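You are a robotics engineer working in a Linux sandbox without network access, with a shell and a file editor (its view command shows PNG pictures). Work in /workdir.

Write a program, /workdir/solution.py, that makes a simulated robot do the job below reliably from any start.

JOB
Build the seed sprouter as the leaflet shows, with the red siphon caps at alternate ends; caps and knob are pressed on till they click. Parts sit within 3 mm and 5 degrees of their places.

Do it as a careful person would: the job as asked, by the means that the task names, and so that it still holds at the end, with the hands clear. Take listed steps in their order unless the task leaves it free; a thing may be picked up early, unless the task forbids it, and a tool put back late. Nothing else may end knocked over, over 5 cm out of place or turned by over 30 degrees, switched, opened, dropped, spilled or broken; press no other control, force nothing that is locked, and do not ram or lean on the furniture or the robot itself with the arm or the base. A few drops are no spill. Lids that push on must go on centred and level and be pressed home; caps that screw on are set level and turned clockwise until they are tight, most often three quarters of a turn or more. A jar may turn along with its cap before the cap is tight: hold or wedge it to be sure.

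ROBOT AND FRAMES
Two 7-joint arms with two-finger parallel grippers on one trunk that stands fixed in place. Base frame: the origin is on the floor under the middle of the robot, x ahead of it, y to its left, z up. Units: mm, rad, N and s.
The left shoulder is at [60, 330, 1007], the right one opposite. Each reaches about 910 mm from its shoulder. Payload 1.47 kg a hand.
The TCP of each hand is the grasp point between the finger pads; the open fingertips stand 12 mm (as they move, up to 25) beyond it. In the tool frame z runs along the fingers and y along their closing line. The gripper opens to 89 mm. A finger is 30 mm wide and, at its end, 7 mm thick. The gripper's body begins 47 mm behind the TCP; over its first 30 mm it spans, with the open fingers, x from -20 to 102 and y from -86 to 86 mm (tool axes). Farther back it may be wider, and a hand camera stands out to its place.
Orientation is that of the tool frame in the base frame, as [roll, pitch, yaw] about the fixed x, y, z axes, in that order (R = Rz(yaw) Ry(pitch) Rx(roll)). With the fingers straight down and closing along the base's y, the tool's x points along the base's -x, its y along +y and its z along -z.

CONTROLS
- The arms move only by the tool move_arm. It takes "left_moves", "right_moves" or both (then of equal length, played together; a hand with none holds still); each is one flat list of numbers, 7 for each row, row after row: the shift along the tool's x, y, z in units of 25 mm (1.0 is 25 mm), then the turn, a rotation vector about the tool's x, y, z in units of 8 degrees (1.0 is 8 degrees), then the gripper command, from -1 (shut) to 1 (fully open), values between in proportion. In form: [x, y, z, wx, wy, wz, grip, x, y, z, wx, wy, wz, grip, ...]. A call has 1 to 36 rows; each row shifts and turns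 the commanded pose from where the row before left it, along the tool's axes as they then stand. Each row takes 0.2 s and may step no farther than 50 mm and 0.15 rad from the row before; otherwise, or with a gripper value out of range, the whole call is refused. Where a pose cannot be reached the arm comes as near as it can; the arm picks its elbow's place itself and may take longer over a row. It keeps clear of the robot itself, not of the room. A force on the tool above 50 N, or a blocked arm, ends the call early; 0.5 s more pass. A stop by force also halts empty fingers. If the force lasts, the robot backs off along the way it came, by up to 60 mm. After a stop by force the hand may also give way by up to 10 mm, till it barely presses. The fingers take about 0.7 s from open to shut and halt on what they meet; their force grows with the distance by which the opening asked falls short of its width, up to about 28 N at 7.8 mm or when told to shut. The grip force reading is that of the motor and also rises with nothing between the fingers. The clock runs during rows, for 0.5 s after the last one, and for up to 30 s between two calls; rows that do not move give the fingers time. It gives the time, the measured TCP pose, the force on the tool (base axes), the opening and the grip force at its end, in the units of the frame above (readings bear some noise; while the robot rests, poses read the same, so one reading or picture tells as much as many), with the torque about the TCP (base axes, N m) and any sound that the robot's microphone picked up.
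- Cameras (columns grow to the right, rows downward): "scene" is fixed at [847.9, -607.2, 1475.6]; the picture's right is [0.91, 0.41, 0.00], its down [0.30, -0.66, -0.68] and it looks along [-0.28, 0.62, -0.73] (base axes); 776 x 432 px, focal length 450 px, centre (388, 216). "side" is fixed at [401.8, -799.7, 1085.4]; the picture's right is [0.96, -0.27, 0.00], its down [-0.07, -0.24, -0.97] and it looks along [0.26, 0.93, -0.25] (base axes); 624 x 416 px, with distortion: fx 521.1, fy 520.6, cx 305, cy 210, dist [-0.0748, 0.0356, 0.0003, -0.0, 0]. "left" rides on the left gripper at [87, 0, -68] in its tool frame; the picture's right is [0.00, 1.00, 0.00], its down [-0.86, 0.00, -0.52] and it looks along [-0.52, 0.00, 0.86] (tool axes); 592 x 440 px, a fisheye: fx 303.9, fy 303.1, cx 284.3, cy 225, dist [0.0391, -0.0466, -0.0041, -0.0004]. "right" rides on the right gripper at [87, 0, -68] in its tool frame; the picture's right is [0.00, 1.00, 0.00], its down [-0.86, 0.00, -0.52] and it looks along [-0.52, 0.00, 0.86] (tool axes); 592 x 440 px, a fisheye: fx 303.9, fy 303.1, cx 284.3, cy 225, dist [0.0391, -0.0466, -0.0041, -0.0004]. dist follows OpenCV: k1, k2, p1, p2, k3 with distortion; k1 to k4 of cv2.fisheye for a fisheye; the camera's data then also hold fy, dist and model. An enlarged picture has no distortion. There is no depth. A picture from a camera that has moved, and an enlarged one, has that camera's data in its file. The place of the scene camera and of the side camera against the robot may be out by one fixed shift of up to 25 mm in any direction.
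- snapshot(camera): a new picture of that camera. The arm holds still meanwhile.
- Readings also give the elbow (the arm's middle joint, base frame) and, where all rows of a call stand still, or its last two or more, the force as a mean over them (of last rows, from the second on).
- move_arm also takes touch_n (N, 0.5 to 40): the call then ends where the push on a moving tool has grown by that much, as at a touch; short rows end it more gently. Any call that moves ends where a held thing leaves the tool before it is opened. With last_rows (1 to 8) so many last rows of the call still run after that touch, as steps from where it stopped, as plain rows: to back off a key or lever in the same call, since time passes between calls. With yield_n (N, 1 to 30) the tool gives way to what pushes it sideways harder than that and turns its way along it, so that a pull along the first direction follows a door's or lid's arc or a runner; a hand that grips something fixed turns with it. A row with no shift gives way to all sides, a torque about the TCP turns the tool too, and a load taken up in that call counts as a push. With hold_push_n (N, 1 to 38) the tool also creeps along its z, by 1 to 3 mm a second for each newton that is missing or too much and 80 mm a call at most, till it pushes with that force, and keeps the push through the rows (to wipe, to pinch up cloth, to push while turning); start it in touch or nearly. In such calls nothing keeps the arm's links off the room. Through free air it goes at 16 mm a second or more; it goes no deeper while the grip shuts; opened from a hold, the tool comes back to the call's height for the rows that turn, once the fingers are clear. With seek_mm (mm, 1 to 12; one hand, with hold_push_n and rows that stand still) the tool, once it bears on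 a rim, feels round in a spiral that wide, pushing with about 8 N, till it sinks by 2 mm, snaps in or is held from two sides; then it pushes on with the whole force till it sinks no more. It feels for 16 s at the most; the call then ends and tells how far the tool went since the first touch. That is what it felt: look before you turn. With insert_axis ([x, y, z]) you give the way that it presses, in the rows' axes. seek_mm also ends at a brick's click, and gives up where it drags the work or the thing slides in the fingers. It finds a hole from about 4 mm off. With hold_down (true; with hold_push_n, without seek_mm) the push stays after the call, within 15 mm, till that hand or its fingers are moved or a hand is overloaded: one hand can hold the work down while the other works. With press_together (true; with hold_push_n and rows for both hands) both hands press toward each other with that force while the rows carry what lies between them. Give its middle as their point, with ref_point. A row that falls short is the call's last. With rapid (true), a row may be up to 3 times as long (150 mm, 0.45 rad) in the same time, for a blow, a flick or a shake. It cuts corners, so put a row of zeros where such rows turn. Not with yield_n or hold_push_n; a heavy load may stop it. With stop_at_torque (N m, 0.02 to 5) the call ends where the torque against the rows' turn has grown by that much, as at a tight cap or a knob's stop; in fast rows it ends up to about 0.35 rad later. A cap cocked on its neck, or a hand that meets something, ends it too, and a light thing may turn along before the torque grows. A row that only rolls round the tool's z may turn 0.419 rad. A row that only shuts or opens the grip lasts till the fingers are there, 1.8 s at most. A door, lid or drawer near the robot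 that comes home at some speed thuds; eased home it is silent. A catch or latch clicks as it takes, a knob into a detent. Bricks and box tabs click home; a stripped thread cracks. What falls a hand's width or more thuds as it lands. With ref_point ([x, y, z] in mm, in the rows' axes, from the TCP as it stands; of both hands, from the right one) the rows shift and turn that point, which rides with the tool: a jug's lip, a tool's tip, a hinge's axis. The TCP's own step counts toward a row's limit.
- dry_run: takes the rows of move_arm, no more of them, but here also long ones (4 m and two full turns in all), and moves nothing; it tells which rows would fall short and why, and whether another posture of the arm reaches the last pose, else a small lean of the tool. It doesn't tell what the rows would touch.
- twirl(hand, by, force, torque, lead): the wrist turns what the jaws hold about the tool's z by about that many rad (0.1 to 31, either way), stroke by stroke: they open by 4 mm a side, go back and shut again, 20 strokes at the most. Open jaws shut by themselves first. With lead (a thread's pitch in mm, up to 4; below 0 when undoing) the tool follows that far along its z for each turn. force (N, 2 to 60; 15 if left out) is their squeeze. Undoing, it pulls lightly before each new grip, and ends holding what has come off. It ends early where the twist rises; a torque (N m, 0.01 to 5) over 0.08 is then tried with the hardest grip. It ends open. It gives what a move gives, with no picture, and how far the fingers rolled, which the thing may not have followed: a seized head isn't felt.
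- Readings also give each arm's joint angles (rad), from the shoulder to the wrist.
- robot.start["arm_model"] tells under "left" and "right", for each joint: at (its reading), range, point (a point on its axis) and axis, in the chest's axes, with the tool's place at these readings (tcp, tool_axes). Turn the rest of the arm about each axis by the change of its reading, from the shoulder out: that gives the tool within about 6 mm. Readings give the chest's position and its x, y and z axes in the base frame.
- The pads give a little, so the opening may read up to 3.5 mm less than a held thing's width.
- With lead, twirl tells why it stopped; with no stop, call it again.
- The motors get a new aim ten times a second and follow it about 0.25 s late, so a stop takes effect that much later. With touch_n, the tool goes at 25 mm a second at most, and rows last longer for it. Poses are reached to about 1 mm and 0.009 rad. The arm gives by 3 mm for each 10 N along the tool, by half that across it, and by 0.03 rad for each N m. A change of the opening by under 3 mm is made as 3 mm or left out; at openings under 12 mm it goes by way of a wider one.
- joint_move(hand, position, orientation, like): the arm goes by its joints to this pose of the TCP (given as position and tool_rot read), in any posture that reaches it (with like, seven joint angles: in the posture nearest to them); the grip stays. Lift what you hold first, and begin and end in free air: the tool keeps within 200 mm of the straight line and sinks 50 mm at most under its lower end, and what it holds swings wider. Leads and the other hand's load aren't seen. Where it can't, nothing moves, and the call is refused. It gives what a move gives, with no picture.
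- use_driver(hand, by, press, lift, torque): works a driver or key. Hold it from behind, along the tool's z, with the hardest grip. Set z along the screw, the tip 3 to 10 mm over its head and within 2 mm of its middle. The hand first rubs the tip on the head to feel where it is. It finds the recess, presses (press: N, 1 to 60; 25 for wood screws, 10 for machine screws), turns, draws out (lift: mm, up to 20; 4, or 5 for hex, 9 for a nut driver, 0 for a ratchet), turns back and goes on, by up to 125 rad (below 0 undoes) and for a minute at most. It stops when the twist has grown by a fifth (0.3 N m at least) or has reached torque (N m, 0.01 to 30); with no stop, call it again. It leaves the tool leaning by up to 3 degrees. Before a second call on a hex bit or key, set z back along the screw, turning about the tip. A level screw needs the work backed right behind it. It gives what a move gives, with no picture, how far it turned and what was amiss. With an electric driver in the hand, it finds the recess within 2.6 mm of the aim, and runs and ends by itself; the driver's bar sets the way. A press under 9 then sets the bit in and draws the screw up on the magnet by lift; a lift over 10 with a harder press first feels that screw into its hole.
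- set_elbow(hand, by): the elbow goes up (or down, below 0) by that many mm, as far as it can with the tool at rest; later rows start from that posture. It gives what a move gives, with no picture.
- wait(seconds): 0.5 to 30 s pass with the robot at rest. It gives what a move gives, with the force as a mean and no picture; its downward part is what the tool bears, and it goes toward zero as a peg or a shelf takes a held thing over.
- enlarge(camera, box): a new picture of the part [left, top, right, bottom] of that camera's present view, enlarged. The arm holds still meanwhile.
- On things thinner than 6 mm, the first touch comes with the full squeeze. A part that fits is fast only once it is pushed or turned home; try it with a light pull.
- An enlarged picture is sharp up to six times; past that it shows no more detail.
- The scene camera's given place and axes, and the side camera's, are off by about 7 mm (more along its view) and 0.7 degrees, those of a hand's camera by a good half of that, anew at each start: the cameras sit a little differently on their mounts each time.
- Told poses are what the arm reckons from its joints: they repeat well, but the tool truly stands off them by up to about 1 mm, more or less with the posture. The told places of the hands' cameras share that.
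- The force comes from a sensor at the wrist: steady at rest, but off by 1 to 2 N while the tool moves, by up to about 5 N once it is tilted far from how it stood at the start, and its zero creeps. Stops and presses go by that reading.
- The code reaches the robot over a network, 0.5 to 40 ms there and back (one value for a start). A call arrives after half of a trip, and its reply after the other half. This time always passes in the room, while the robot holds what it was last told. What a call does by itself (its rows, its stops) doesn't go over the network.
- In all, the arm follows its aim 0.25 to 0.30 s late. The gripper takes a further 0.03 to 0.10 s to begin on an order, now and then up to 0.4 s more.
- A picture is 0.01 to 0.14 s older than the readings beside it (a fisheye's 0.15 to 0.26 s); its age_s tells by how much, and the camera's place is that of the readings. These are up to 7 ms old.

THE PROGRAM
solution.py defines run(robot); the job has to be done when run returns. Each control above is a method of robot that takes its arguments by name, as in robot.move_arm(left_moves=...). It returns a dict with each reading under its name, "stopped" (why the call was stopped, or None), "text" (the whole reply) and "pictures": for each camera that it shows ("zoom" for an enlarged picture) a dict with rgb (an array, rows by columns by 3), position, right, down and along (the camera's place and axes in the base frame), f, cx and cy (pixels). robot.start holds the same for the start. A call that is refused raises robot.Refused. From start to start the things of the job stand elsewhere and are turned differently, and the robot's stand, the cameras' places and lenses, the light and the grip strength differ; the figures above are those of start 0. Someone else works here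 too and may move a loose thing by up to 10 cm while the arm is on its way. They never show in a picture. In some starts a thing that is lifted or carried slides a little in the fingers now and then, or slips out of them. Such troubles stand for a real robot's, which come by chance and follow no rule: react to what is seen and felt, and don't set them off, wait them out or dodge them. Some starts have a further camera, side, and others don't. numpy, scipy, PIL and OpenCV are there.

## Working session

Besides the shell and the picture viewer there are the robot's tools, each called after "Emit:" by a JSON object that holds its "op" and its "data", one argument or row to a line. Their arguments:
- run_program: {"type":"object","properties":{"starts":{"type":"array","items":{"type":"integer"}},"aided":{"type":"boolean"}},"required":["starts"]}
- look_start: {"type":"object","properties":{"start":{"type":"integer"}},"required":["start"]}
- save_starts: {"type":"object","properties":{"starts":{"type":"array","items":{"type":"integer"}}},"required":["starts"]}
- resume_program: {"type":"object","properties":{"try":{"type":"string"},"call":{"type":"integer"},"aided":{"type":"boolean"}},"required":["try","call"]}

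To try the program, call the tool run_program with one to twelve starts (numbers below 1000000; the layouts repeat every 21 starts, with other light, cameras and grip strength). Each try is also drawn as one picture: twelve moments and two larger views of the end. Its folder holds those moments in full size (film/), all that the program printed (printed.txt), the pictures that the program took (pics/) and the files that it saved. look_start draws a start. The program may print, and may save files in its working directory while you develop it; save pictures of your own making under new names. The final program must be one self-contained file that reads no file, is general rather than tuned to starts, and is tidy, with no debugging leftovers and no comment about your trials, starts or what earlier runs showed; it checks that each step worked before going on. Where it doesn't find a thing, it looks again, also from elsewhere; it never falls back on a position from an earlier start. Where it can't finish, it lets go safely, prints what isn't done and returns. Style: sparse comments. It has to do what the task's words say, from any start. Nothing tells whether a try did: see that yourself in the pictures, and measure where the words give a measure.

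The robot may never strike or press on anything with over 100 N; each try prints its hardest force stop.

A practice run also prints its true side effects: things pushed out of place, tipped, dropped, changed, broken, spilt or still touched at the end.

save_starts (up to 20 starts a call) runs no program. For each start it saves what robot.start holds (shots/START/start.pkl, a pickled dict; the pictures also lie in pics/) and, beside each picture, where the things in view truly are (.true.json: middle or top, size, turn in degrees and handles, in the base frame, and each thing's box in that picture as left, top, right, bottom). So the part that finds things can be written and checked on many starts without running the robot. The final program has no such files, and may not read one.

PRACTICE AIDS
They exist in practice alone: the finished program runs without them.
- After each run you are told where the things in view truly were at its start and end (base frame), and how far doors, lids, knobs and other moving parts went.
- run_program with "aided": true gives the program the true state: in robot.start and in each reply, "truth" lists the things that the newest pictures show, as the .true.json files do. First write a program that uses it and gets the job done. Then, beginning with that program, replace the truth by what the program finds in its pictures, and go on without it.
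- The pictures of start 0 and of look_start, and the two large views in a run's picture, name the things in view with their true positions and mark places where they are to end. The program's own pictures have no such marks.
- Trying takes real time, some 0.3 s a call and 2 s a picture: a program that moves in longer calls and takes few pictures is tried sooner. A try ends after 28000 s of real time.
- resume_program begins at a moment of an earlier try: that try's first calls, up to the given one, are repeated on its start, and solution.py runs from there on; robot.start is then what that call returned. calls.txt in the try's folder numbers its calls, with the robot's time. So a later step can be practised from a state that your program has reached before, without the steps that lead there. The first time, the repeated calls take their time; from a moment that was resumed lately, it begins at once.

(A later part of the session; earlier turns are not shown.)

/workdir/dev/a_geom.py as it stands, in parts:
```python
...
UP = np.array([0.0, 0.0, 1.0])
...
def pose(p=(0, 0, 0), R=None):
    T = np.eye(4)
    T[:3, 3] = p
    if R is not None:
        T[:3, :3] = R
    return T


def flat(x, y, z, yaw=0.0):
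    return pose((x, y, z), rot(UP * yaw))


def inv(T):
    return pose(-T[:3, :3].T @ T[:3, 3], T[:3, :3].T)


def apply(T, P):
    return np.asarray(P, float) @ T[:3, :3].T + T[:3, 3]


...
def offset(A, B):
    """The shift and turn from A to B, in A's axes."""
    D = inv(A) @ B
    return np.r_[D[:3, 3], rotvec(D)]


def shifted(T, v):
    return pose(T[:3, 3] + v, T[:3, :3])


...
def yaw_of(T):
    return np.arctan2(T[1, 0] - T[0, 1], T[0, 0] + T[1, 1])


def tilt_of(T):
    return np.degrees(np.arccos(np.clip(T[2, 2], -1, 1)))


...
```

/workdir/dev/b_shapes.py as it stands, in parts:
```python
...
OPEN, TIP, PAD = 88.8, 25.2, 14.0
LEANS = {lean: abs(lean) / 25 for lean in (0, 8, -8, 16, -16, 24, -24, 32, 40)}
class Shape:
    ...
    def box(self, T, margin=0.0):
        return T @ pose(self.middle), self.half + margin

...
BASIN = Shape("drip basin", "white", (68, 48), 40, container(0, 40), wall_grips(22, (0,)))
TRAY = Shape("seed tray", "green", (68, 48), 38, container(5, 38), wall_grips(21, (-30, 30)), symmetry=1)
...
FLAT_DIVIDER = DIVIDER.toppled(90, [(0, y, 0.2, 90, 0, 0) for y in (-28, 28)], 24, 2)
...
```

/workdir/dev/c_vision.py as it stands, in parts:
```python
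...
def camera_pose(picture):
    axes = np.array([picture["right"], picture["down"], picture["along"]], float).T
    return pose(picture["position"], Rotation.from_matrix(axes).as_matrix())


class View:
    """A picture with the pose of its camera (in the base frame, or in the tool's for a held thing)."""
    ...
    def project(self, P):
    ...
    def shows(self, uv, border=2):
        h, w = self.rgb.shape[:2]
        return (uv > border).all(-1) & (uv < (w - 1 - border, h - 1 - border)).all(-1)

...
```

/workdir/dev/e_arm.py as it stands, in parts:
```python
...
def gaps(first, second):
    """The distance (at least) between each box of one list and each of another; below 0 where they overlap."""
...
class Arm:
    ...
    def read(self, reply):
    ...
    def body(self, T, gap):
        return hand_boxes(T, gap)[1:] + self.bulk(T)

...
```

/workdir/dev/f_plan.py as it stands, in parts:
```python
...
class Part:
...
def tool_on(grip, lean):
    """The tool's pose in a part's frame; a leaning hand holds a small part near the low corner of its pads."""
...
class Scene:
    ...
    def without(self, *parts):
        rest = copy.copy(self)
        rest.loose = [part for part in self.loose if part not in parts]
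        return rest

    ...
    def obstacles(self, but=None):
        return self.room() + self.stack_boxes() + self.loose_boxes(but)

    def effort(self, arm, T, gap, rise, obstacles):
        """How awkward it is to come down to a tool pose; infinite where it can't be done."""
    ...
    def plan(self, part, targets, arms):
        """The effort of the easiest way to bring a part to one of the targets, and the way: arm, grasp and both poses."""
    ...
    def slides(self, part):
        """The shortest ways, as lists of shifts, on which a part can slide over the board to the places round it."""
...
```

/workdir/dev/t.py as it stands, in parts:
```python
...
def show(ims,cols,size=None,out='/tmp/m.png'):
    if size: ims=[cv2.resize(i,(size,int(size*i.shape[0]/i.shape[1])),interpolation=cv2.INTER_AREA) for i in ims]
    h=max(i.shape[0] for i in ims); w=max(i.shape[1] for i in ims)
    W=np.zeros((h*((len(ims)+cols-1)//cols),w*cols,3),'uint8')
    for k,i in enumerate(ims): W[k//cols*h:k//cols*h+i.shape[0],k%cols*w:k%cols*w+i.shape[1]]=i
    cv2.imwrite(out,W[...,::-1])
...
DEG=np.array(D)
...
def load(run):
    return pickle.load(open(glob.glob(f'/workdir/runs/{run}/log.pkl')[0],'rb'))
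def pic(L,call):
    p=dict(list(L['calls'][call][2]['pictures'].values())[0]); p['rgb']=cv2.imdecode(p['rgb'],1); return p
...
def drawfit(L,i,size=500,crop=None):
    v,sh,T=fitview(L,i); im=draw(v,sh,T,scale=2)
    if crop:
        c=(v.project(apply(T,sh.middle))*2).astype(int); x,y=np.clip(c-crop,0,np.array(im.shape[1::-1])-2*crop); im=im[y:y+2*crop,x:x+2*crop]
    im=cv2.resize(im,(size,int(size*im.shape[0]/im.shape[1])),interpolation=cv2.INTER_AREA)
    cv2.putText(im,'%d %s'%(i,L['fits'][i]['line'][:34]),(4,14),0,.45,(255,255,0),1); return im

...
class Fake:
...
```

```bash
cd /workdir; cat dev/e_arm.py; cat dev/tracer.py; cat dev/stress.py; cat dev/res.sh
```

```text
# The arms.

ROW = np.r_[[25.0] * 3, [np.radians(8)] * 3]
WRIST, WRIST_OFFSET, UPPER_ARM, FOREARM = 247.0, 76.0, 297.7, 351.2
HOME_JOINTS = [0.0, -0.7, 0.0, 2.43, 0.0, 1.24, 0.0]


def gaps(first, second):
    """The distance (at least) between each box of one list and each of another; below 0 where they overlap."""
    (A, p), (B, q) = (map(np.array, zip(*boxes)) for boxes in (first, second))
    R = np.einsum("nji,mjk->nmki", A[:, :3, :3], B[:, :3, :3])
    t = np.einsum("nji,nmj->nmi", A[:, :3, :3], B[:, :3, 3] - A[:, None, :3, 3])
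    own = np.broadcast_to(np.eye(3), R.shape)
    crossed = np.cross(own[:, :, :, None], R[:, :, None]).reshape(*t.shape[:2], 9, 3)
    axes = np.concatenate([own, R, unit(crossed + 1e-6)], 2)
    apart = np.abs(axes @ t[..., None]) - np.abs(axes) @ p[:, None, :, None]
    return (apart - np.abs(axes @ R.swapaxes(2, 3)) @ q[..., None]).max((2, 3))


def between(A, B, step, turn=0.13):
    """Poses on the straight way from A to B, without A."""
    shift, w = B[:3, 3] - A[:3, 3], offset(A, B)[3:]
    count = int(np.ceil(max(np.linalg.norm(shift) / step, np.linalg.norm(w) / turn, 0.5)))
    return [pose(A[:3, 3] + shift * t, A[:3, :3] @ rot(w * t)) for t in np.arange(1, count + 1) / count]


class Arm:
    def __init__(self, robot, name):
        self.robot, self.name = robot, name
        self.side = 1 if name == "left" else -1
        start = robot.start
        chest = pose(start["chest position"], np.array(start["chest axes"]).T)
        self.shoulder = apply(chest, start["arm_model"][name]["point"][0])
        self.home = pose(self.shoulder + (320, 0, 50), hand_down(180, 10))
        self.heard = ""
        self.read(start)
        self.aim, self.opening = self.tcp, OPEN
        self.lens = start["pictures"][name]
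        self.mount = inv(self.tcp) @ camera_pose(self.lens)
        self.balance, self.calibrated = 1.0, False
        self.load, self.held = None, None
        self.ground, self.axis = None, None

    def read(self, reply):
        own = {key.split("_", 1)[1]: value for key, value in reply.items() if key.startswith(self.name + "_")}
        self.tcp = pose(own["position"], Rotation.from_euler("xyz", own["tool_rot"]).as_matrix())
        self.force, self.gap = np.array(own["contact_force"]), own["finger_gap"]
        self.skew = np.abs(np.subtract(own["joint angles"], HOME_JOINTS))
        self.stopped = reply["stopped"]
        self.heard += str(reply.get("heard") or "")
        if reply.get("heard"): note("HEARD", reply["heard"])  #dbg

    def twist(self, T):
        """The roll of the wrist, from where the camera points at the shoulder."""
        x, y, _ = apply(inv(T), self.shoulder)
        return self.side * np.arctan2(y, x) % TURN

    def strain(self, T):
        """How near a pose is to the arm's limits: 0 is easy, 1 is out of reach."""
        x, y, z = apply(inv(T), self.shoulder)
        out, along = np.hypot(x, y) - WRIST_OFFSET, -z - WRIST
        stretch = np.clip(np.hypot(out, along), 200, UPPER_ARM + FOREARM - 1)
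        bend = np.arctan2(out, along) - np.arccos((FOREARM ** 2 + stretch ** 2 - UPPER_ARM ** 2) / (2 * FOREARM * stretch))
        twist = np.degrees(self.twist(T))
        return max(ramp(stretch, 590, 640), ramp(stretch, 300, 240), ramp(bend, 0.85, 0.55), ramp(abs(twist - 170), 95, 148))

    def within_reach(self, T):
        """The pose itself, or the same one drawn in toward the shoulder until the arm can take it."""
        inward = unit((self.shoulder - T[:3, 3]) * (1, 1, 0))
        nearer = (shifted(T, inward * d) for d in range(0, 200, 8))
        return next((P for P in nearer if self.strain(P) < 0.97), T)

    def bulk(self, T):
        """Boxes round the hand behind its fingers, its camera, the wrist and the forearm."""
        parts = [((69, 0, -98), (49, 28, 52)), ((-5, 0, -115), (47, 60, 38)), ((0, 0, -225), (48, 48, 75))]
        inward = unit(apply(inv(T), self.shoulder) * (1, 1, 0))
        wrist = apply(T, inward * WRIST_OFFSET - UP * WRIST)
        x, y, _ = self.shoulder - wrist
        forearm = flat(*wrist, np.arctan2(y, x)) @ pose((110, 0, 0)), np.array([160.0, 50, 50])
        return [forearm, *((T @ pose(c), np.array(half, float)) for c, half in parts)]

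    def body(self, T, gap):
        return hand_boxes(T, gap)[1:] + self.bulk(T)

    def volume(self, T):
        return self.body(T, max(self.gap, self.opening)) + self.carried(T)

    def carried(self, T):
        return [self.load.shape.box(T @ self.held)] if self.load else []

    def sweep(self, A, B):
        """Poses from A to B that turn the way round which the wrist allows."""
        bearing = [np.arctan2(*(T[:3, 3] - self.shoulder)[1::-1]) for T in (A, B)]
        about = self.side * (self.twist(B) - self.twist(A)) + bearing[1] - bearing[0]
        about += wrap(yaw_of(B @ inv(A)) - about)
        rest = rotvec((rot(UP * about) @ A[:3, :3]).T @ B[:3, :3])
        shift = B[:3, 3] - A[:3, 3]
        count = int(max(np.linalg.norm(shift) / 34, (abs(about) + np.linalg.norm(rest)) / 0.12)) + 1
        return [pose(A[:3, 3] + shift * t, rot(UP * about * t) @ A[:3, :3] @ rot(rest * t))
                for t in np.arange(1, count + 1) / count]

    def rows(self, way):
        grip = 2 * self.opening / OPEN - 1
        rows = [np.r_[offset(A, B) / ROW, grip] for A, B in zip([self.aim, *way], way)]
        return [{self.name + "_moves": np.concatenate(rows[i:i + 36]).tolist()} for i in range(0, len(rows), 36)]

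    def follow(self, poses, step=45.0, rest=2, **options):
        """Moves through the poses; tells whether something stopped the hand."""
        way = [self.aim]
        for T in poses:
            way += between(way[-1], T, step)
        for rows in self.rows(way[1:] + way[-1:] * rest):
            self.read(self.robot.move_arm(**rows, **options))
            if self.stopped:
                break
        self.aim = way[-1]
        if self.stopped:
            passed = [T for A, B in zip(way, way[1:] + way[-1:]) for T in between(A, B, step / 12, 0.02)]
            self.aim = min(passed, key=lambda T: np.linalg.norm(T[:3, 3] - self.tcp[:3, 3]))
        miss = offset(self.aim, self.tcp)
        note("move", self.name, way[-1][:3, 3], miss * DEG, self.force, self.gap, (self.stopped or "")[:70], options)  #dbg
        if np.linalg.norm(miss[:3]) > 9 + 1.3 * np.linalg.norm(self.force) or np.linalg.norm(miss[3:]) > 0.08:
            note("STRAYED")  #dbg
            self.aim = self.tcp
            if not self.stopped:
                raise Trouble(f"the {self.name} arm fell short")
        return bool(self.stopped)

    def unwind(self):
        """Goes home by the joints, into the posture from which the arm reaches best."""
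        angles = Rotation.from_matrix(self.home[:3, :3]).as_euler("xyz").tolist()
        self.read(self.robot.joint_move(hand=self.name, position=self.home[:3, 3].tolist(), orientation=angles,
                                        like=HOME_JOINTS))
        self.aim = self.tcp if self.stopped else self.home
        note("unwind", self.name, offset(self.home, self.tcp) * DEG, self.skew, self.stopped)  #dbg

    def shift(self, v, **options):
        return self.follow([shifted(self.aim, v)], **options)

    def lower(self, distance, force=3.0, step=2.0):
        return self.shift(-UP * distance, step=step, rest=1, touch_n=force)

    def align(self, T, tolerance=0.5, step=15.0):
        """Goes to a pose close by, and corrects what the joints fall short of it."""
        for _ in range(3):
            miss = offset(self.tcp, T)
            if np.linalg.norm(miss[:3] * (1, 1, 0.5)) < tolerance and np.linalg.norm(miss[3:]) < 0.012:
                return
            if self.follow([self.aim @ nudge(miss)], step=step):
                raise Trouble("the hand met something")

    def press(self, limit, done):
        """Presses down by steps, giving way sideways, until done() or the force is at its limit; then eases off."""
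        rest, start = self.force, self.aim
        inward = unit(self.shoulder[:2] - start[:2, 3])
        step = np.clip(limit / 8, 1, 2.5)
        for _ in range(25):
            push = self.force - rest
            if done() or push[2] > limit:
                break
            self.shift(np.r_[push[:2] / 3.5 + 0.12 * step * inward * (push[2] > 2), -step], rest=1)
        reached = done()
        self.follow([at_height(start, self.tcp[2, 3])], step=4.0)
        return reached or done()

    def grip(self, opening):
        self.opening = opening
        self.follow([], rest=3)

    def holds(self, shape):
        return -min(2.0, shape.width / 2) < self.gap - shape.width < 1.5

    def view(self, picture, T):
        hand = hand_boxes(T, self.gap) + self.carried(T)
        return View(picture, T @ self.mount, hand, self.balance)

    def picture(self, points=None, margin=0.0):
        """A picture from the hand's camera; enlarged to the points, with a margin in mm, if any are given."""
        if points is None:
            return self.robot.snapshot(camera=self.name)["pictures"][self.name]
        whole = self.view(self.lens, self.tcp)
        size = np.array(whole.rgb.shape[1::-1])
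        uv = np.clip(whole.project(points), 0, size)
        half = np.ptp(uv, axis=0).max() / 2 + margin * self.lens["f"] / np.linalg.norm(points - whole.eye, axis=1).mean()
        half = int(np.clip(half, 38, size[1] / 2))
        u, v = np.clip((uv.min(0) + uv.max(0)) / 2, half, size - half).astype(int).tolist()
        return self.robot.enlarge(camera=self.name, box=[u - half, v - half, u + half, v + half])["pictures"]["zoom"]

    def look(self, points=None, margin=0.0):
        return self.view(self.picture(points, margin), self.tcp)

    def calibrate(self):
        """Finds how the camera sits on its mount from the outline of the open fingers, and its colour cast."""
        picture = self.picture(apply(self.tcp, FINGERS.start), 8)
        self.balance = white_balance(self.picture()["rgb"])
        fit = Fit([View(picture, self.mount, (), self.balance)], FINGERS, np.eye(4), spread(8, 8, 0.4, 0.4), (12, 8, 5, 3, 1.5, 1))
        note("fingers", self.name, fit.score, offset(np.eye(4), fit.pose) * DEG)  #dbg
        if fit.score < 0.55:
            return False
        self.mount = inv(fit.pose) @ self.mount
        return True


# ---- development tracer ----
import pickle as _pickle, time as _time, traceback as _tb
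DEG = np.array([1, 1, 1, 57.3, 57.3, 57.3])
_LOG = {"calls": [], "notes": [], "fits": []}


def _fmt(a):
    if isinstance(a, np.ndarray):
        return "[" + " ".join("%.1f" % x for x in a.ravel()) + "]"
    if isinstance(a, (float, np.floating)):
        return "%.2f" % a
    if isinstance(a, dict):
        return "{" + ", ".join("%s: %s" % (k, _fmt(v)) for k, v in a.items()) + "}"
    if isinstance(a, (list, tuple)):
        return "(" + " ".join(map(_fmt, a)) + ")"
    return str(a)


def note(*a, view=None, fit=None, shape=None):
    line = "%d " % len(_LOG["calls"]) + " ".join(map(_fmt, a))
    if view is not None:
        line += " <%d>" % len(_LOG["fits"])
        _LOG["fits"].append(dict(call=view.picture.get("_call"), camera=view.camera, hand=view.hand, pose=fit.pose, balance=view.balance,
                                 shape=fit.shape.name, way=[w.start is fit.shape.start for w in fit.shape.kind.ways].index(True), line=line, edges=fit.edges, support=fit.support))
    _LOG["notes"].append(line)


class _Spy:
    def __init__(self, robot):
        self._robot, self.start, self.Refused = robot, robot.start, robot.Refused
        _LOG["start"] = robot.start

    def __getattr__(self, name):
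        def call(**kw):
            try:
                reply = getattr(self._robot, name)(**kw)
            except self.Refused as e:
                _LOG["calls"].append((name, kw, {"refused": str(e)}))
                note("REFUSED", str(e))
                raise
            kept = dict(reply)
            kept["pictures"] = {k: {**p, "rgb": cv2.imencode(".png", p["rgb"])[1]} for k, p in (reply.get("pictures") or {}).items()}
            for p in (reply.get("pictures") or {}).values():
                p["_call"] = len(_LOG["calls"])
            _LOG["calls"].append((name, kw, kept))
            return reply
        return call


_run = run


def run(robot):
    t0 = _time.process_time()
    try:
        _run(_Spy(robot))
    except Exception:
        note("CRASH", _tb.format_exc())
        print(_tb.format_exc()[-600:])
    print("calls", len(_LOG["calls"]), "pictures", sum(c[0] in ("snapshot", "enlarge") for c in _LOG["calls"]),
          "cpu %.0f" % (_time.process_time() - t0))
    open("notes.txt", "w").write("\n".join(_LOG["notes"]) + "\n")
    _pickle.dump(_LOG, open("log.pkl", "wb"))


def _resumed(robot, folder, call, done):
    "A job in the state of an earlier try; development only."
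    L = _pickle.load(open(f"/workdir/runs/{folder}/log.pkl", "rb"))
    now, robot.start = robot.start, L["start"]
    _LOG["start"] = L["start"]
    job = Job(robot)
    for arm in job.arms:
        arm.read(now)
        arm.aim, arm.opening = arm.tcp, min(arm.gap, OPEN) if arm.gap > 1 else 0
    job.done = [BASIN, *ORDER][:done]
    scene = job.scene
    scene.stack = [s for s in job.done if s in (BASIN, *STACKED)]
    scene.divided = bool(done) and job.done[-1] in (DIVIDER, CAP)
    truths = [t for c in L["calls"][:call] for t in c[2].get("truth", [])]
    basin = [t for t in truths if t["name"] == "drip basin"][-1]
    z = 756 + scene.stack_height()
    if done:
        top = [t for t in truths if abs(t.get("foot_top_z", [0])[0] - z) < 3 and np.hypot(*np.subtract(t["centre"], basin["centre"])[:2]) < 8
               and t["size"][0] > 100][-1]
        scene.top = flat(*top["centre"][:2], z, np.radians(top["yaw"]))
    firsts = {tuple(t["centre"]): t for c in L["calls"][:25] for t in c[2].get("truth", []) if t["name"] == "divider" and t["tilt"] < 5}
    scene.holders = [(flat(*t["centre"][:2], 760, np.radians(t["yaw"])), np.array([6.0, 38, 4])) for t in firsts.values()]
    return job

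# ---- development only: lets parts fall in mid-carry, to exercise the recovery ----
_rnd = np.random.default_rng()
_grasp, _go = Job.grasp, Job.go
_state = {"fresh": None, "drops": 0}


def _fresh_grasp(self, arm, part, G):
    _grasp(self, arm, part, G)
    _state["fresh"] = arm


def _dropping_go(self, arm, T):
    if arm.load and _state["fresh"] is arm:
        _state["fresh"] = None
        if _state["drops"] < 4 and _rnd.random() < 0.28:
            _state["drops"] += 1
            way = [arm.aim]
            for P in self.scene.route(arm, T):
                way += between(way[-1], P, 45)
            way = way[1:] + way[-1:] * 2
            k = min(len(way) - 2, int(_rnd.choice([2, 3, 3, 3, 4, 4, 5, 5, 6, 7, 9, 10, 13, 16])))
            rows = np.reshape(arm.rows(way[:k + 2])[0][arm.name + "_moves"], (-1, 7))
            rows[k:, 6] = 2 * (arm.load.shape.width + 7) / OPEN - 1
            arm.read(self.robot.move_arm(**{arm.name + "_moves": rows.ravel().tolist()}))
            arm.aim = arm.tcp
            note("DROP", arm.load.shape.name, k, arm.tcp[:3, 3])
            arm.opening = arm.load.shape.width + 7
            arm.shift(UP * 25, step=10)
            arm.grip(0)
            raise Trouble("dropped " + arm.load.shape.name)
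    _go(self, arm, T)


Job.grasp, Job.go = _fresh_grasp, _dropping_go
#!/bin/bash
# res.sh RUN CALL DONE [UPTO] : experiment build that goes on with the job (up to a number of done steps)
cat > /tmp/xr.py <<F

def _run(robot):
    job = _resumed(robot, "$1", $2, $3)
    del ORDER[${4:-13} - 1:]
    job.build()
    job.withdraw()
F
sed -i 's/    del ORDER.*/    _full, _add = list(ORDER), job.add\n    def add(shape):\n        if len(job.done) >= '${4:-13}': raise SystemError("enough")\n        _add(shape)\n    job.add = add/' /tmp/xr.py
/workdir/dev/exp.sh /tmp/xr.py
```

```bash
cd /workdir; cat dev/t.py | head -80; cat /tmp/v.py; cat /tmp/sub.py; grep -n -A14 'DROP' runs/049_start191/notes.txt | grep -v ' move ' | tail -30 | cut -c1-260
```

```text
import pickle,glob,sys,os
for f in sorted(glob.glob('/workdir/dev/[a-h]_*.py')): exec(compile(open(f).read(),f,'exec'))
np.set_printoptions(precision=2,suppress=True,linewidth=170)
def draw(view,shape,T,fit=None,scale=1,img=None,gamma=0.7):
    im=(255*(view.rgb/255).clip(0,1)**gamma).astype('uint8') if img is None else img
    if scale!=1 and img is None: im=cv2.resize(im,None,fx=scale,fy=scale,interpolation=cv2.INTER_CUBIC)
    idx=edge_clues(view,shape,T,2,())[4]
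    for i in idx:
        a,b=[(view.project(apply(T,p))+.5)*scale-.5 for p in (shape.start[i]*.75+shape.end[i]*.25,shape.start[i]*.25+shape.end[i]*.75)]
        cv2.line(im,tuple(np.int32(a*16)),tuple(np.int32(b*16)),(255,0,255),1,cv2.LINE_AA,4)
    return im
def show(ims,cols,size=None,out='/tmp/m.png'):
    if size: ims=[cv2.resize(i,(size,int(size*i.shape[0]/i.shape[1])),interpolation=cv2.INTER_AREA) for i in ims]
    h=max(i.shape[0] for i in ims); w=max(i.shape[1] for i in ims)
    W=np.zeros((h*((len(ims)+cols-1)//cols),w*cols,3),'uint8')
    for k,i in enumerate(ims): W[k//cols*h:k//cols*h+i.shape[0],k%cols*w:k%cols*w+i.shape[1]]=i
    cv2.imwrite(out,W[...,::-1])
def things(L):
    T={(t['name'],tuple(t['centre'])):t for l in L for t in l[4]}
    return [t for k,t in sorted(T.items())]
def tpose(t): return flat(*t['centre'][:2],t['centre'][2]-t['size'][2]/2,np.radians(t['yaw']))
D=[1,1,1,57.3,57.3,57.3]
def rect(v,T,x0,x1,y0,y1,z,k=14,g=5):
    xs,ys=np.meshgrid(np.arange(x0,x1,1/k),np.arange(y1,y0,-1/k))
    im=v.sample(v.project(apply(T,np.dstack([xs,ys,xs*0+z]))))
    im=(255*(im/np.percentile(im,99.9)).clip(0,1)**.8).astype('uint8')
    for x in range(int(x0),int(x1)):
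        if x%g==0: im[::4,int((x-x0)*k)]=(255,0,255)
    for y in range(int(y0)+1,int(y1)):
        if y%g==0: im[int((y1-y)*k),::4]=(255,0,255)
    return im
def fcal(L,h):
    l=[l for l in L if l[0]=='fingers' and l[1]==h][0]
    C=inv(l[2])@camera_pose(l[3]); v=View(l[3],C)
    f=Fit([v],FINGERS,np.eye(4),spread(8,8,.4,.4),(12,8,5,3,1.5,1))
    return inv(C)@inv(f.pose)@C
DEG=np.array(D)
def note(*a,**k): pass
SH={s.name:s for s in (BASIN,TRAY,TANK,LID,DIVIDER,CAP,KNOB)}
def load(run):
    return pickle.load(open(glob.glob(f'/workdir/runs/{run}/log.pkl')[0],'rb'))
def pic(L,call):
    p=dict(list(L['calls'][call][2]['pictures'].values())[0]); p['rgb']=cv2.imdecode(p['rgb'],1); return p
def fitview(L,i):
    f=L['fits'][i]; return View(pic(L,f['call']),f['camera'],f['hand'],f.get('balance',bal(L,f['call']))),SH[f['shape']].ways[f.get('way',0)],f['pose']
def drawfit(L,i,size=500,crop=None):
    v,sh,T=fitview(L,i); im=draw(v,sh,T,scale=2)
    if crop:
        c=(v.project(apply(T,sh.middle))*2).astype(int); x,y=np.clip(c-crop,0,np.array(im.shape[1::-1])-2*crop); im=im[y:y+2*crop,x:x+2*crop]
    im=cv2.resize(im,(size,int(size*im.shape[0]/im.shape[1])),interpolation=cv2.INTER_AREA)
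    cv2.putText(im,'%d %s'%(i,L['fits'][i]['line'][:34]),(4,14),0,.45,(255,255,0),1); return im

def bal(L,call):
    h=L['calls'][call][1]['camera']
    if ('bal',h) not in L:
        k=[i for i,c in enumerate(L['calls']) if c[0]=='snapshot' and c[1]['camera']==h][0]
        rgb=pic(L,k)['rgb'].reshape(-1,3)+1.
        grey = rgb[(rgb.max(1) < 1.35 * rgb.min(1)) & (rgb[:, 1] > np.median(rgb[:, 1])) & (rgb.max(1) < 250)]
        L['bal',h]=np.median(grey.mean(1, keepdims=True) / grey, 0)
    return L['bal',h]
NM={'drip basin':BASIN,'seed tray':TRAY,'water tank':TANK,'sprouter lid':LID,'divider':DIVIDER,'siphon cap':CAP,'lid knob':KNOB}
class Fake:
    def __init__(s,L): s.L,s.start,s.k=L,L['start'],0
    def _p(s,key):
        s.k+=1; return {'pictures':{key:pic(s.L,s.k-1)}}
    def snapshot(s,camera): return s._p(camera)
    def enlarge(s,camera,box): return s._p('zoom')
def surveys(L):
    "arms, [(call, views, truth)]"
    r=Fake(L); arms={h:Arm(r,h) for h in('left','right')}; C=L['calls']
    def at(k,h):
        j=max(i for i in range(k) if C[i][0] in('move_arm','joint_move') and 'stopped' in C[i][2]); arms[h].read(C[j][2]); r.k=k
    for n in L['notes']:
        w=n.split()
        if len(w)>2 and w[1]=='fingers': at(int(w[0])-1,w[2]); arms[w[2]].calibrated=arms[w[2]].calibrate()
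    out=[]; prev=0
    for n in L['notes']:
        w=n.split()
        if len(w)>2 and w[1]=='survey':
            V=[]; truth={}; eyes=[]
exec(open('/workdir/dev/t.py').read())
L=load(sys.argv[1]); ims=[]
for i in map(int,sys.argv[2:]):
    ims.append(drawfit(L,i,500))
show(ims,3)
def sub(f,a,b):
    f='/workdir/dev/'+f
    s=open(f).read(); assert s.count(a)==1,(f,a,s.count(a)); open(f,'w').write(s.replace(a,b))
26:33 DROP drip basin 3 [616.8 76.4 837.5]
29-35 TROUBLE dropped drip basin
40-52 survey [673.4 118.1 738.1] ((knob [758.0 -286.0 759.0] 0.71) (drip basin [673.0 109.0 757.0] 0.62) (seed tray [610.0 287.0 757.0] 0.61) (seed tray [740.0 287.0 755.0] 0.61) (lid [733.0 -49.0 759.0] 0.58) (seed tray [832.0 487.0 753.0] 0.55) (siphon cap [
--
92:101 DROP seed tray 9 [578.9 144.0 866.9]
95-103 TROUBLE dropped seed tray
106-120 find_stack 0.27 [476.4 198.1 752.5]
--
150:153 DROP divider 7 [610.0 27.1 888.8]
153-155 TROUBLE dropped divider
163-171 find_stack 0.50 [578.2 77.5 791.8]
164-171 fallen ((0.27 [585.2 30.4 802.0]) (0.52 [581.6 36.8 815.3]))
```

```bash
cd /workdir; grep -v ' move ' runs/049_start179/notes.txt | awk '$1>140' | head -50 | cut -c1-220; echo; grep -v ' move ' runs/049_start183/notes.txt | awk '$1>185' | head -16 | cut -c1-260
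```

```text
142 gripped 16.00 [-0.3 -0.1 0.1] [0.2 0.2 -0.1 0.1 0.0 -0.2]
144 DROP siphon cap 6 [636.8 -136.9 910.2]
146 TROUBLE dropped siphon cap
162 find_stack 0.52 [577.0 -99.4 791.5]
162 fallen ((0.34 [612.6 -86.8 799.2]))
162 survey [674.0 219.3 740.5] ((knob [589.0 100.0 758.0] 0.80) (seed tray [739.0 388.0 756.0] 0.61) (lid [733.0 52.0 758.0] 0.59) (seed tray [807.0 561.0 755.0] 0.57) (siphon cap [555.0 175.0 757.0] 0.54) (siphon cap [6
166 sides 1.05 [18.6 9.6] 11.46
166 refit siphon cap 0 0.47 20 [612.7 -88.4 798.1] [0.1 -1.6 -1.1 0.0 0.2 -0.0] <26>
170 refit siphon cap 0 0.58 24 [613.0 -88.6 798.6] [0.3 -0.2 0.5 0.1 -0.0 -0.0] <27>
170 take siphon cap left 7.86 [612.9 -75.7 828.6]
172 refit siphon cap 0 0.53 20 [612.8 -88.3 797.3] [-0.1 0.3 -1.3 -0.1 0.1 0.0] <28>
175 felt -0.14 797.21 [-0.6 0.4 0.7]
177 gripped 18.70 [0.0 0.9 0.1] [-0.2 0.1 -0.1 0.1 0.1 0.2]
178 TROUBLE the fingers missed the siphon cap
186 unwind right [-0.2 0.1 -0.3 0.1 0.0 -0.3] [0.0 0.0 0.0 0.0 0.0 0.0 0.0] None
196 find_stack 0.51 [573.7 -100.0 791.9]
196 fallen ((0.33 [611.0 -87.1 799.4]))
196 survey [674.0 219.3 740.5] ((knob [589.0 100.0 758.0] 0.76) (seed tray [740.0 387.0 756.0] 0.59) (lid [733.0 52.0 759.0] 0.58) (seed tray [808.0 561.0 755.0] 0.56) (siphon cap [555.0 175.0 757.0] 0.53) (water tank [5
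200 sides 1.30 [31.3 13.4] 15.89
200 refit siphon cap 0 0.55 27 [611.2 -87.2 798.7] [0.1 -0.1 -0.8 -0.2 0.4 -0.0] <29>
204 refit siphon cap 0 0.38 19 [611.3 -88.8 798.8] [0.1 -1.6 0.1 0.2 -0.1 0.0] <30>
204 take siphon cap left 8.04 [598.2 -88.8 828.7]
206 refit siphon cap 0 0.42 10 [612.4 -87.8 799.4] [1.2 1.1 0.6 -0.1 0.0 0.0] <31>
208 TROUBLE the fingers did not come down beside the siphon cap
211 unwind left [-0.3 -0.0 0.5 -0.1 -0.2 -0.0] [0.0 0.0 0.0 0.0 0.0 0.0 0.0] None
226 find_stack 0.52 [574.4 -100.1 791.8]
226 fallen ((0.31 [611.6 -87.8 799.6]))
226 survey [674.0 219.3 740.5] ((knob [589.0 100.0 758.0] 0.78) (seed tray [739.0 388.0 757.0] 0.61) (lid [733.0 52.0 759.0] 0.58) (seed tray [808.0 561.0 756.0] 0.57) (siphon cap [555.0 175.0 757.0] 0.53) (siphon cap [6
230 sides 1.36 [32.1 14.9] 16.47
230 refit siphon cap 0 0.57 27 [611.6 -88.4 798.9] [-0.1 -0.6 -0.6 -0.1 0.2 -0.0] <32>
234 refit siphon cap 0 0.36 18 [611.8 -90.1 798.9] [0.2 -1.8 -0.0 0.2 -0.0 0.0] <33>
234 take siphon cap left 0.03 [614.3 -81.0 827.1]
236 refit siphon cap 0 0.30 15 [611.5 -90.5 799.0] [-0.3 -0.4 0.1 0.0 0.0 -0.0] <34>
239 felt -2.09 796.89 [-0.2 0.5 0.6]
241 gripped 20.30 [-0.1 0.2 -0.5] [0.3 -0.3 -0.1 -0.0 -0.4 0.1]
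242 TROUBLE the fingers missed the siphon cap
259 find_stack 0.49 [571.2 -98.0 791.9]
259 fallen ((0.32 [609.2 -87.1 799.9]))
259 survey [674.0 219.3 740.5] ((knob [588.0 100.0 758.0] 0.78) (seed tray [739.0 387.0 756.0] 0.60) (lid [732.0 52.0 759.0] 0.58) (seed tray [808.0 561.0 755.0] 0.56) (siphon cap [555.0 175.0 758.0] 0.54) (siphon cap [6
263 sides 1.37 [32.9 15.0] 14.38
263 refit siphon cap 0 0.58 27 [609.8 -87.7 799.0] [0.6 -0.6 -0.9 -0.0 0.4 0.0] <35>
265 refit siphon cap 0 0.54 28 [609.6 -88.1 798.7] [-0.2 -0.3 -0.4 -0.0 -0.1 -0.0] <36>
265 take siphon cap right 7.90 [610.2 -85.7 828.6]
267 refit siphon cap 0 0.47 28 [609.4 -87.9 798.6] [-0.2 0.2 -0.1 -0.1 -0.0 -0.0] <37>
270 felt -1.95 796.62 [-0.3 0.1 0.6]
272 gripped 20.30 [-0.7 -1.4 1.4] [-0.8 -0.1 -0.5 0.1 -0.1 -0.1]
273 TROUBLE the fingers missed the siphon cap
289 find_stack 0.49 [568.4 -95.1 791.3]
289 fallen ((0.35 [607.1 -86.4 799.2]))
289 survey [674.0 219.3 740.5] ((knob [589.0 100.0 758.0] 0.77) (seed tray [739.0 388.0 757.0] 0.61) (lid [733.0 52.0 758.0] 0.58) (seed tray [808.0 561.0 756.0] 0.57) (siphon cap [555.0 175.0 757.0] 0.53) (siphon cap [6

186 refit siphon cap 0 0.61 33 [545.1 117.9 756.2] [0.1 -0.4 -0.1 0.1 -0.2 0.0] <35>
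189 felt -0.18 756.06 [-0.3 0.1 0.3]
189 refit siphon cap 0 0.62 33 [545.2 117.9 756.3] [0.0 0.0 0.1 -0.0 0.0 0.0] <36>
191 gripped 15.60 [0.0 0.1 0.2] [-0.5 -0.4 -0.1 -0.2 0.3 0.2]
193 DROP siphon cap 16 [624.9 28.1 879.5]
195 TROUBLE dropped siphon cap
212 find_stack 0.44 [580.1 -25.9 790.6]
212 fallen ((0.12 [621.3 28.5 798.1]) (0.13 [619.1 21.1 807.7]))
221 find_stack 0.47 [580.2 -25.9 790.8]
221 fallen ((0.10 [611.2 37.3 801.6]) (0.12 [620.8 29.4 800.5]) (0.09 [610.2 21.0 802.2]) (0.10 [618.8 22.8 809.5]))
221 survey [674.7 220.5 740.4] ((knob [563.0 -173.0 756.0] 0.75) (seed tray [739.0 388.0 757.0] 0.59) (lid [733.0 53.0 758.0] 0.59) (seed tray [781.0 539.0 757.0] 0.56) (siphon cap [610.0 381.0 758.0] 0.55) (siphon cap [591.0 322.0 758.0] 0.53) (water tank [59
225 sides 1.08 [41.3 32.5] 22.17
225 refit siphon cap 0 0.69 33 [590.1 320.5 756.6] [-0.4 -1.2 -0.9 -0.2 -0.1 0.0] <37>
225 take siphon cap left 0.14 [590.1 320.5 784.8]
227 refit siphon cap 0 0.70 33 [590.3 320.5 756.4] [0.1 -0.0 -0.1 -0.0 0.0 0.0] <38>
230 felt -0.25 756.18 [-0.2 -0.2 0.6]
```

```bash
cd /workdir; grep -v ' move ' runs/049_start191/notes.txt | awk '$1>152' | head -14 | cut -c1-200; cat > /tmp/a.py <<'E'
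exec(open('/workdir/dev/t.py').read())
L=load('049_start191')
idx=[i for i,f in enumerate(L['fits']) if f['call']>170][:2]
L2=load('049_start183')
print([(i,f['line'][:60]) for i,f in enumerate(L['fits']) if f['call']>170][:3])
ims=[drawfit(L,i,500) for i in idx]
for k in range(196,213):
    c=L2['calls'][k]
    if c[0]=='snapshot':
        v=pic(L2,k); vv=View(v,camera_pose(v)); uv=vv.project(np.array([600,0,830.]))
        print(k,c[1],v['position'],uv)
        if vv.shows(uv,60) and len(ims)<6:
            u,w=uv.astype(int); ims.append(cv2.resize(v['rgb'][w-60:w+60,u-60:u+60],(500,500),interpolation=cv2.INTER_CUBIC))
show(ims,3)
E
python3 /tmp/a.py
```

```text
153 DROP divider 7 [610.0 27.1 888.8]
155 TROUBLE dropped divider
171 find_stack 0.50 [578.2 77.5 791.8]
171 fallen ((0.27 [585.2 30.4 802.0]) (0.52 [581.6 36.8 815.3]))
171 survey [673.4 118.1 740.0] ((knob [758.0 -286.0 759.0] 0.68) (seed tray [740.0 287.0 755.0] 0.61) (lid [733.0 -49.0 759.0] 0.58) (seed tray [832.0 487.0 752.0] 0.57) (siphon cap [635.0 -105.0 758.
174 on lid 0.34
177 refit divider 1 0.72 39 [582.1 36.7 814.3] [0.0 -0.1 -1.1 -0.3 1.2 -0.2] <21>
177 TROUBLE no grasp serves for the divider
194 find_stack 0.50 [578.3 77.6 791.5]
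194 fallen ((0.27 [581.6 32.8 800.6]) (0.54 [581.9 37.0 815.0]))
194 survey [673.4 118.1 740.0] ((knob [758.0 -286.0 759.0] 0.71) (seed tray [740.0 288.0 756.0] 0.61) (lid [733.0 -48.0 759.0] 0.58) (seed tray [832.0 488.0 753.0] 0.57) (divider [582.0 37.0 815.0] 0.
197 on lid 0.36
200 refit divider 1 0.73 39 [582.3 37.1 814.0] [0.3 0.1 -1.0 -0.3 0.9 -0.1] <22>
200 TROUBLE no grasp serves for the divider
[(21, '177 refit divider 1 0.72 39 [582.1 36.7 814.3] [0.0 -0.1 -1.'), (22, '200 refit divider 1 0.73 39 [582.3 37.1 814.0] [0.3 0.1 -1.0'), (23, '223 refit divider 1 0.73 39 [582.0 36.6 814.0] [-0.5 -0.1 -0')]
198 {'camera': 'right'} [ 561.4 -119.  1131.1] [170.84 186.11]
201 {'camera': 'left'} [ 667.9    1.4 1121.7] [285.81 293.37]
203 {'camera': 'left'} [ 567.9  142.4 1121.8] [422.37 192.36]
205 {'camera': 'left'} [ 567.8  302.7 1122.1] [528.46 197.15]
207 {'camera': 'left'} [ 679.1  422.2 1122. ] [572.28 276.66]
209 {'camera': 'left'} [ 569.1  562.6 1122.4] [605.75 205.28]
211 {'camera': 'left'} [ 679.6  672.2 1122.4] [619.4  262.48]
```

View /tmp/m.png

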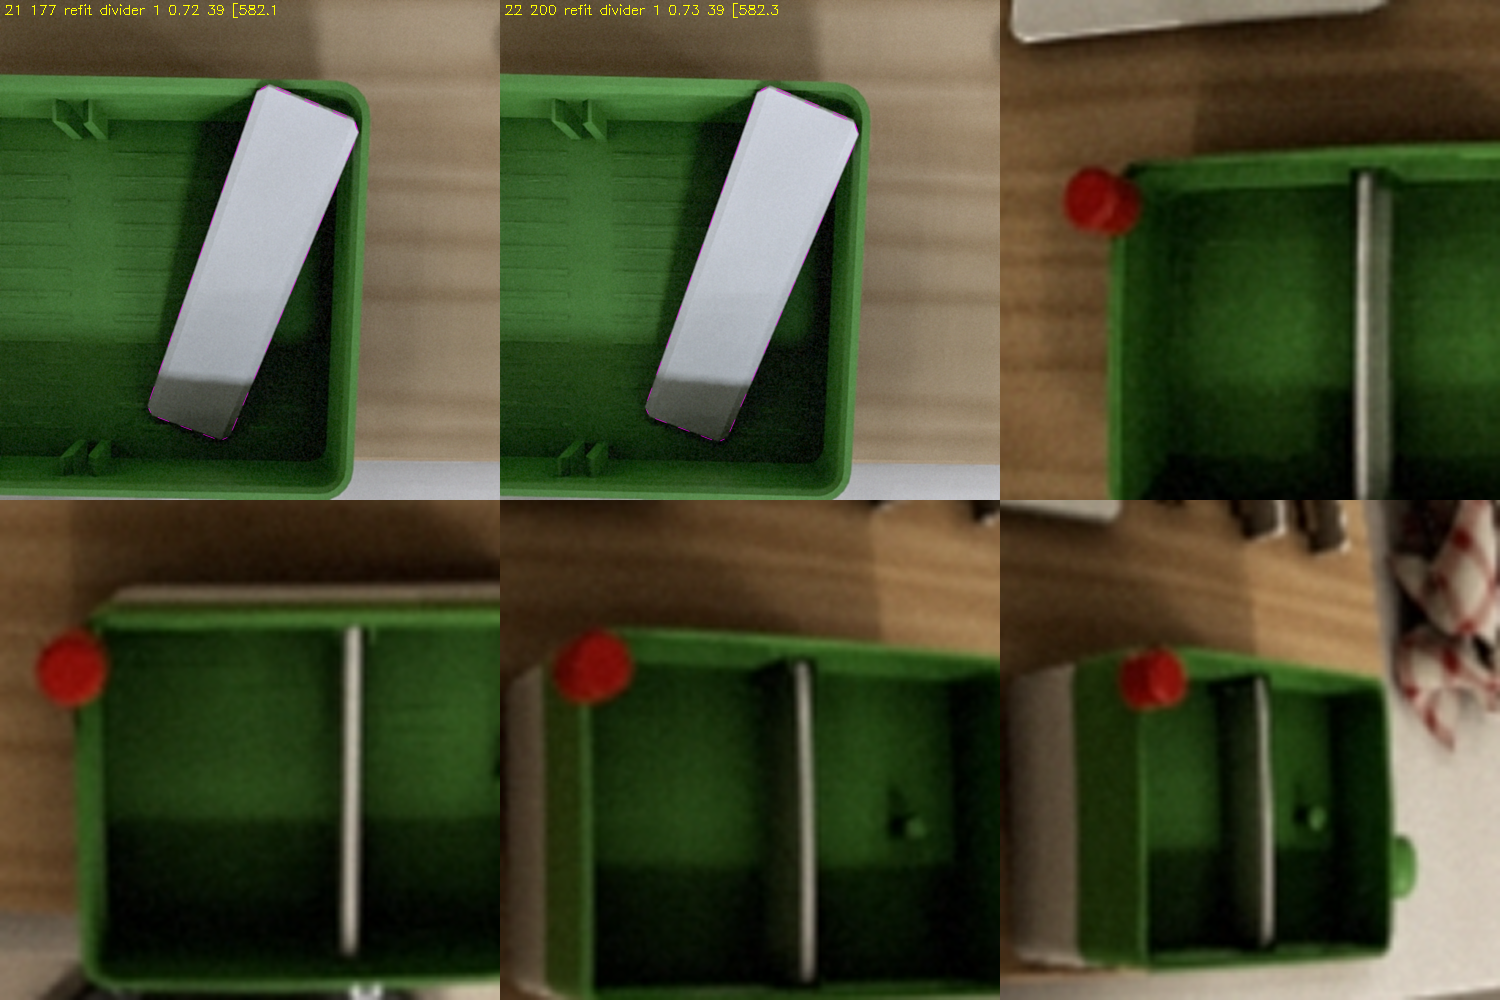

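```bash
cd /workdir; cat > /tmp/a.py <<'E'
exec(open('/workdir/dev/t.py').read())
L=load('049_start191')
r=Fake(L); arms=[Arm(r,h) for h in('right','left')]
sc=Scene(); sc.board=flat(673.4,118.1,740,0)
f=[f for f in L['fits'] if f['line'].split()[1] in('check','stack') and f['call']<153][-1]
print(f['line'], yaw_of(f['pose']))
sc.top=flat(578.2,77.5,791.8,yaw_of(f['pose'])); sc.stack=[BASIN,TRAY]
part=Part(FLAT_DIVIDER,L['fits'][21]['pose']); sc.loose=[part]
print(offset(sc.top,part.pose)*DEG, tilt_of(part.pose))
ob=sc.obstacles(part)
for y in range(-35,36,7):
    row=[]
    for lean in (-24,-16,-8,0,8,16,24):
        G=tool_on((0,y,.2,90,0,0),lean)
        e=min(sc.effort(a,part.pose@S@G,FLAT_DIVIDER.opening,45,ob) for a in arms for S in FLAT_DIVIDER.turns[:1])
        row.append('%5.1f/%5.1f'%(e,gaps(arms[0].body(part.pose@G,FLAT_DIVIDER.opening),ob).min()))
    print(y,*row)
print(FLAT_DIVIDER.opening)
E
python3 /tmp/a.py
```

```text
143 check seed tray 0.76 149 [0.3 -0.0 -0.2 -0.2 -0.2 -0.1] <18> -1.583220321236693
[ 40.74   4.43  22.49  -4.41 -30.34 157.45] 21.708746765257086
-35   1.1/  2.9   inf/ -0.4   inf/ -4.3   inf/ -4.8   inf/ -5.1   inf/ -5.5   inf/ -5.8
-28   inf/  0.1   inf/ -3.0   inf/ -6.9   inf/ -7.3   inf/ -7.8   inf/ -8.3   inf/ -7.9
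-21   inf/ -2.7   inf/ -5.6   inf/ -8.6   inf/ -9.8   inf/ -8.7   inf/ -7.5   inf/ -6.6
-14   inf/ -5.5   inf/ -7.6   inf/ -9.4   inf/ -9.6   inf/ -8.1   inf/ -7.2   inf/ -6.7
-7   inf/ -7.2   inf/ -7.2   inf/ -7.3   inf/ -8.6   inf/ -7.3   inf/ -6.2   inf/ -5.4
0   inf/ -5.0   inf/ -5.1   inf/ -7.4   inf/ -8.2   inf/ -6.7   inf/ -5.3   inf/ -4.1
7   inf/ -5.2   inf/ -6.5   inf/ -6.3   inf/ -6.0   inf/ -5.2   inf/ -4.3   inf/ -2.8
14   inf/ -4.7   inf/ -4.3   inf/ -4.1   inf/ -3.8   inf/ -2.9   inf/ -3.3   inf/ -6.9
21   inf/ -2.5   inf/ -2.1   inf/ -1.8   inf/ -2.2   inf/ -6.1   inf/ -9.7   inf/-13.1
28   inf/ -0.5   inf/ -2.1   inf/ -5.1   inf/ -8.8   inf/-12.7   inf/-16.2   inf/-19.2
35   inf/ -6.6   inf/ -8.4   inf/-11.6   inf/-15.4   inf/-19.3   inf/-22.6   inf/-23.6
36
```

```bash
cd /workdir; cat >> /tmp/a.py <<'E'
print(gaps([part.shape.box(part.pose)], ob+sc.holders))
W=sc.slides(part); print(len(W),[ (inv(sc.top)[:3,:3]@w[-1]).round() for w in W])
top = pose(apply(part.pose, UP * part.shape.height))
print(min(sc.effort(a, top @ tool_on((0, 0, 0, yaw, PAD, 0), lean), 0, 45, ob) for a in arms for yaw in range(0,360,30) for lean in LEANS))
for d in (-10,-20,-30,-40,-50,-60):
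    T=shifted(part.pose,sc.top[:3,0]*d)
    print(d,gaps([part.shape.box(T)], ob).round(1),sc.without(part).plan(Part(part.shape,T),[],arms)[0])
E
python3 /tmp/a.py | tail -10
```

```text
36
[[228.66 542.65 685.08   5.86  79.87  -0.41   5.39   0.08]]
0 []
0.006166418089536885
-10 [[228.6 552.7 675.1   5.9  69.9   8.7   5.4   0.1]] inf
-20 [[228.5 562.7 665.1   5.9  59.9  18.7   5.4   0.1]] 2.3387642124832686
-30 [[228.4 572.7 655.1   5.9  49.9  28.7   5.4   0.1]] 2.2554074407197424
-40 [[228.2 582.6 645.1   5.9  39.9  38.7   5.4   0.1]] 2.1953547248731264
-50 [[228.1 592.6 635.1   5.9  29.9  48.7   5.4   0.1]] 2.1600933176919277
-60 [[228.  602.6 625.1   5.9  19.9  58.7   5.4   0.1]] 2.1509677492798733
```

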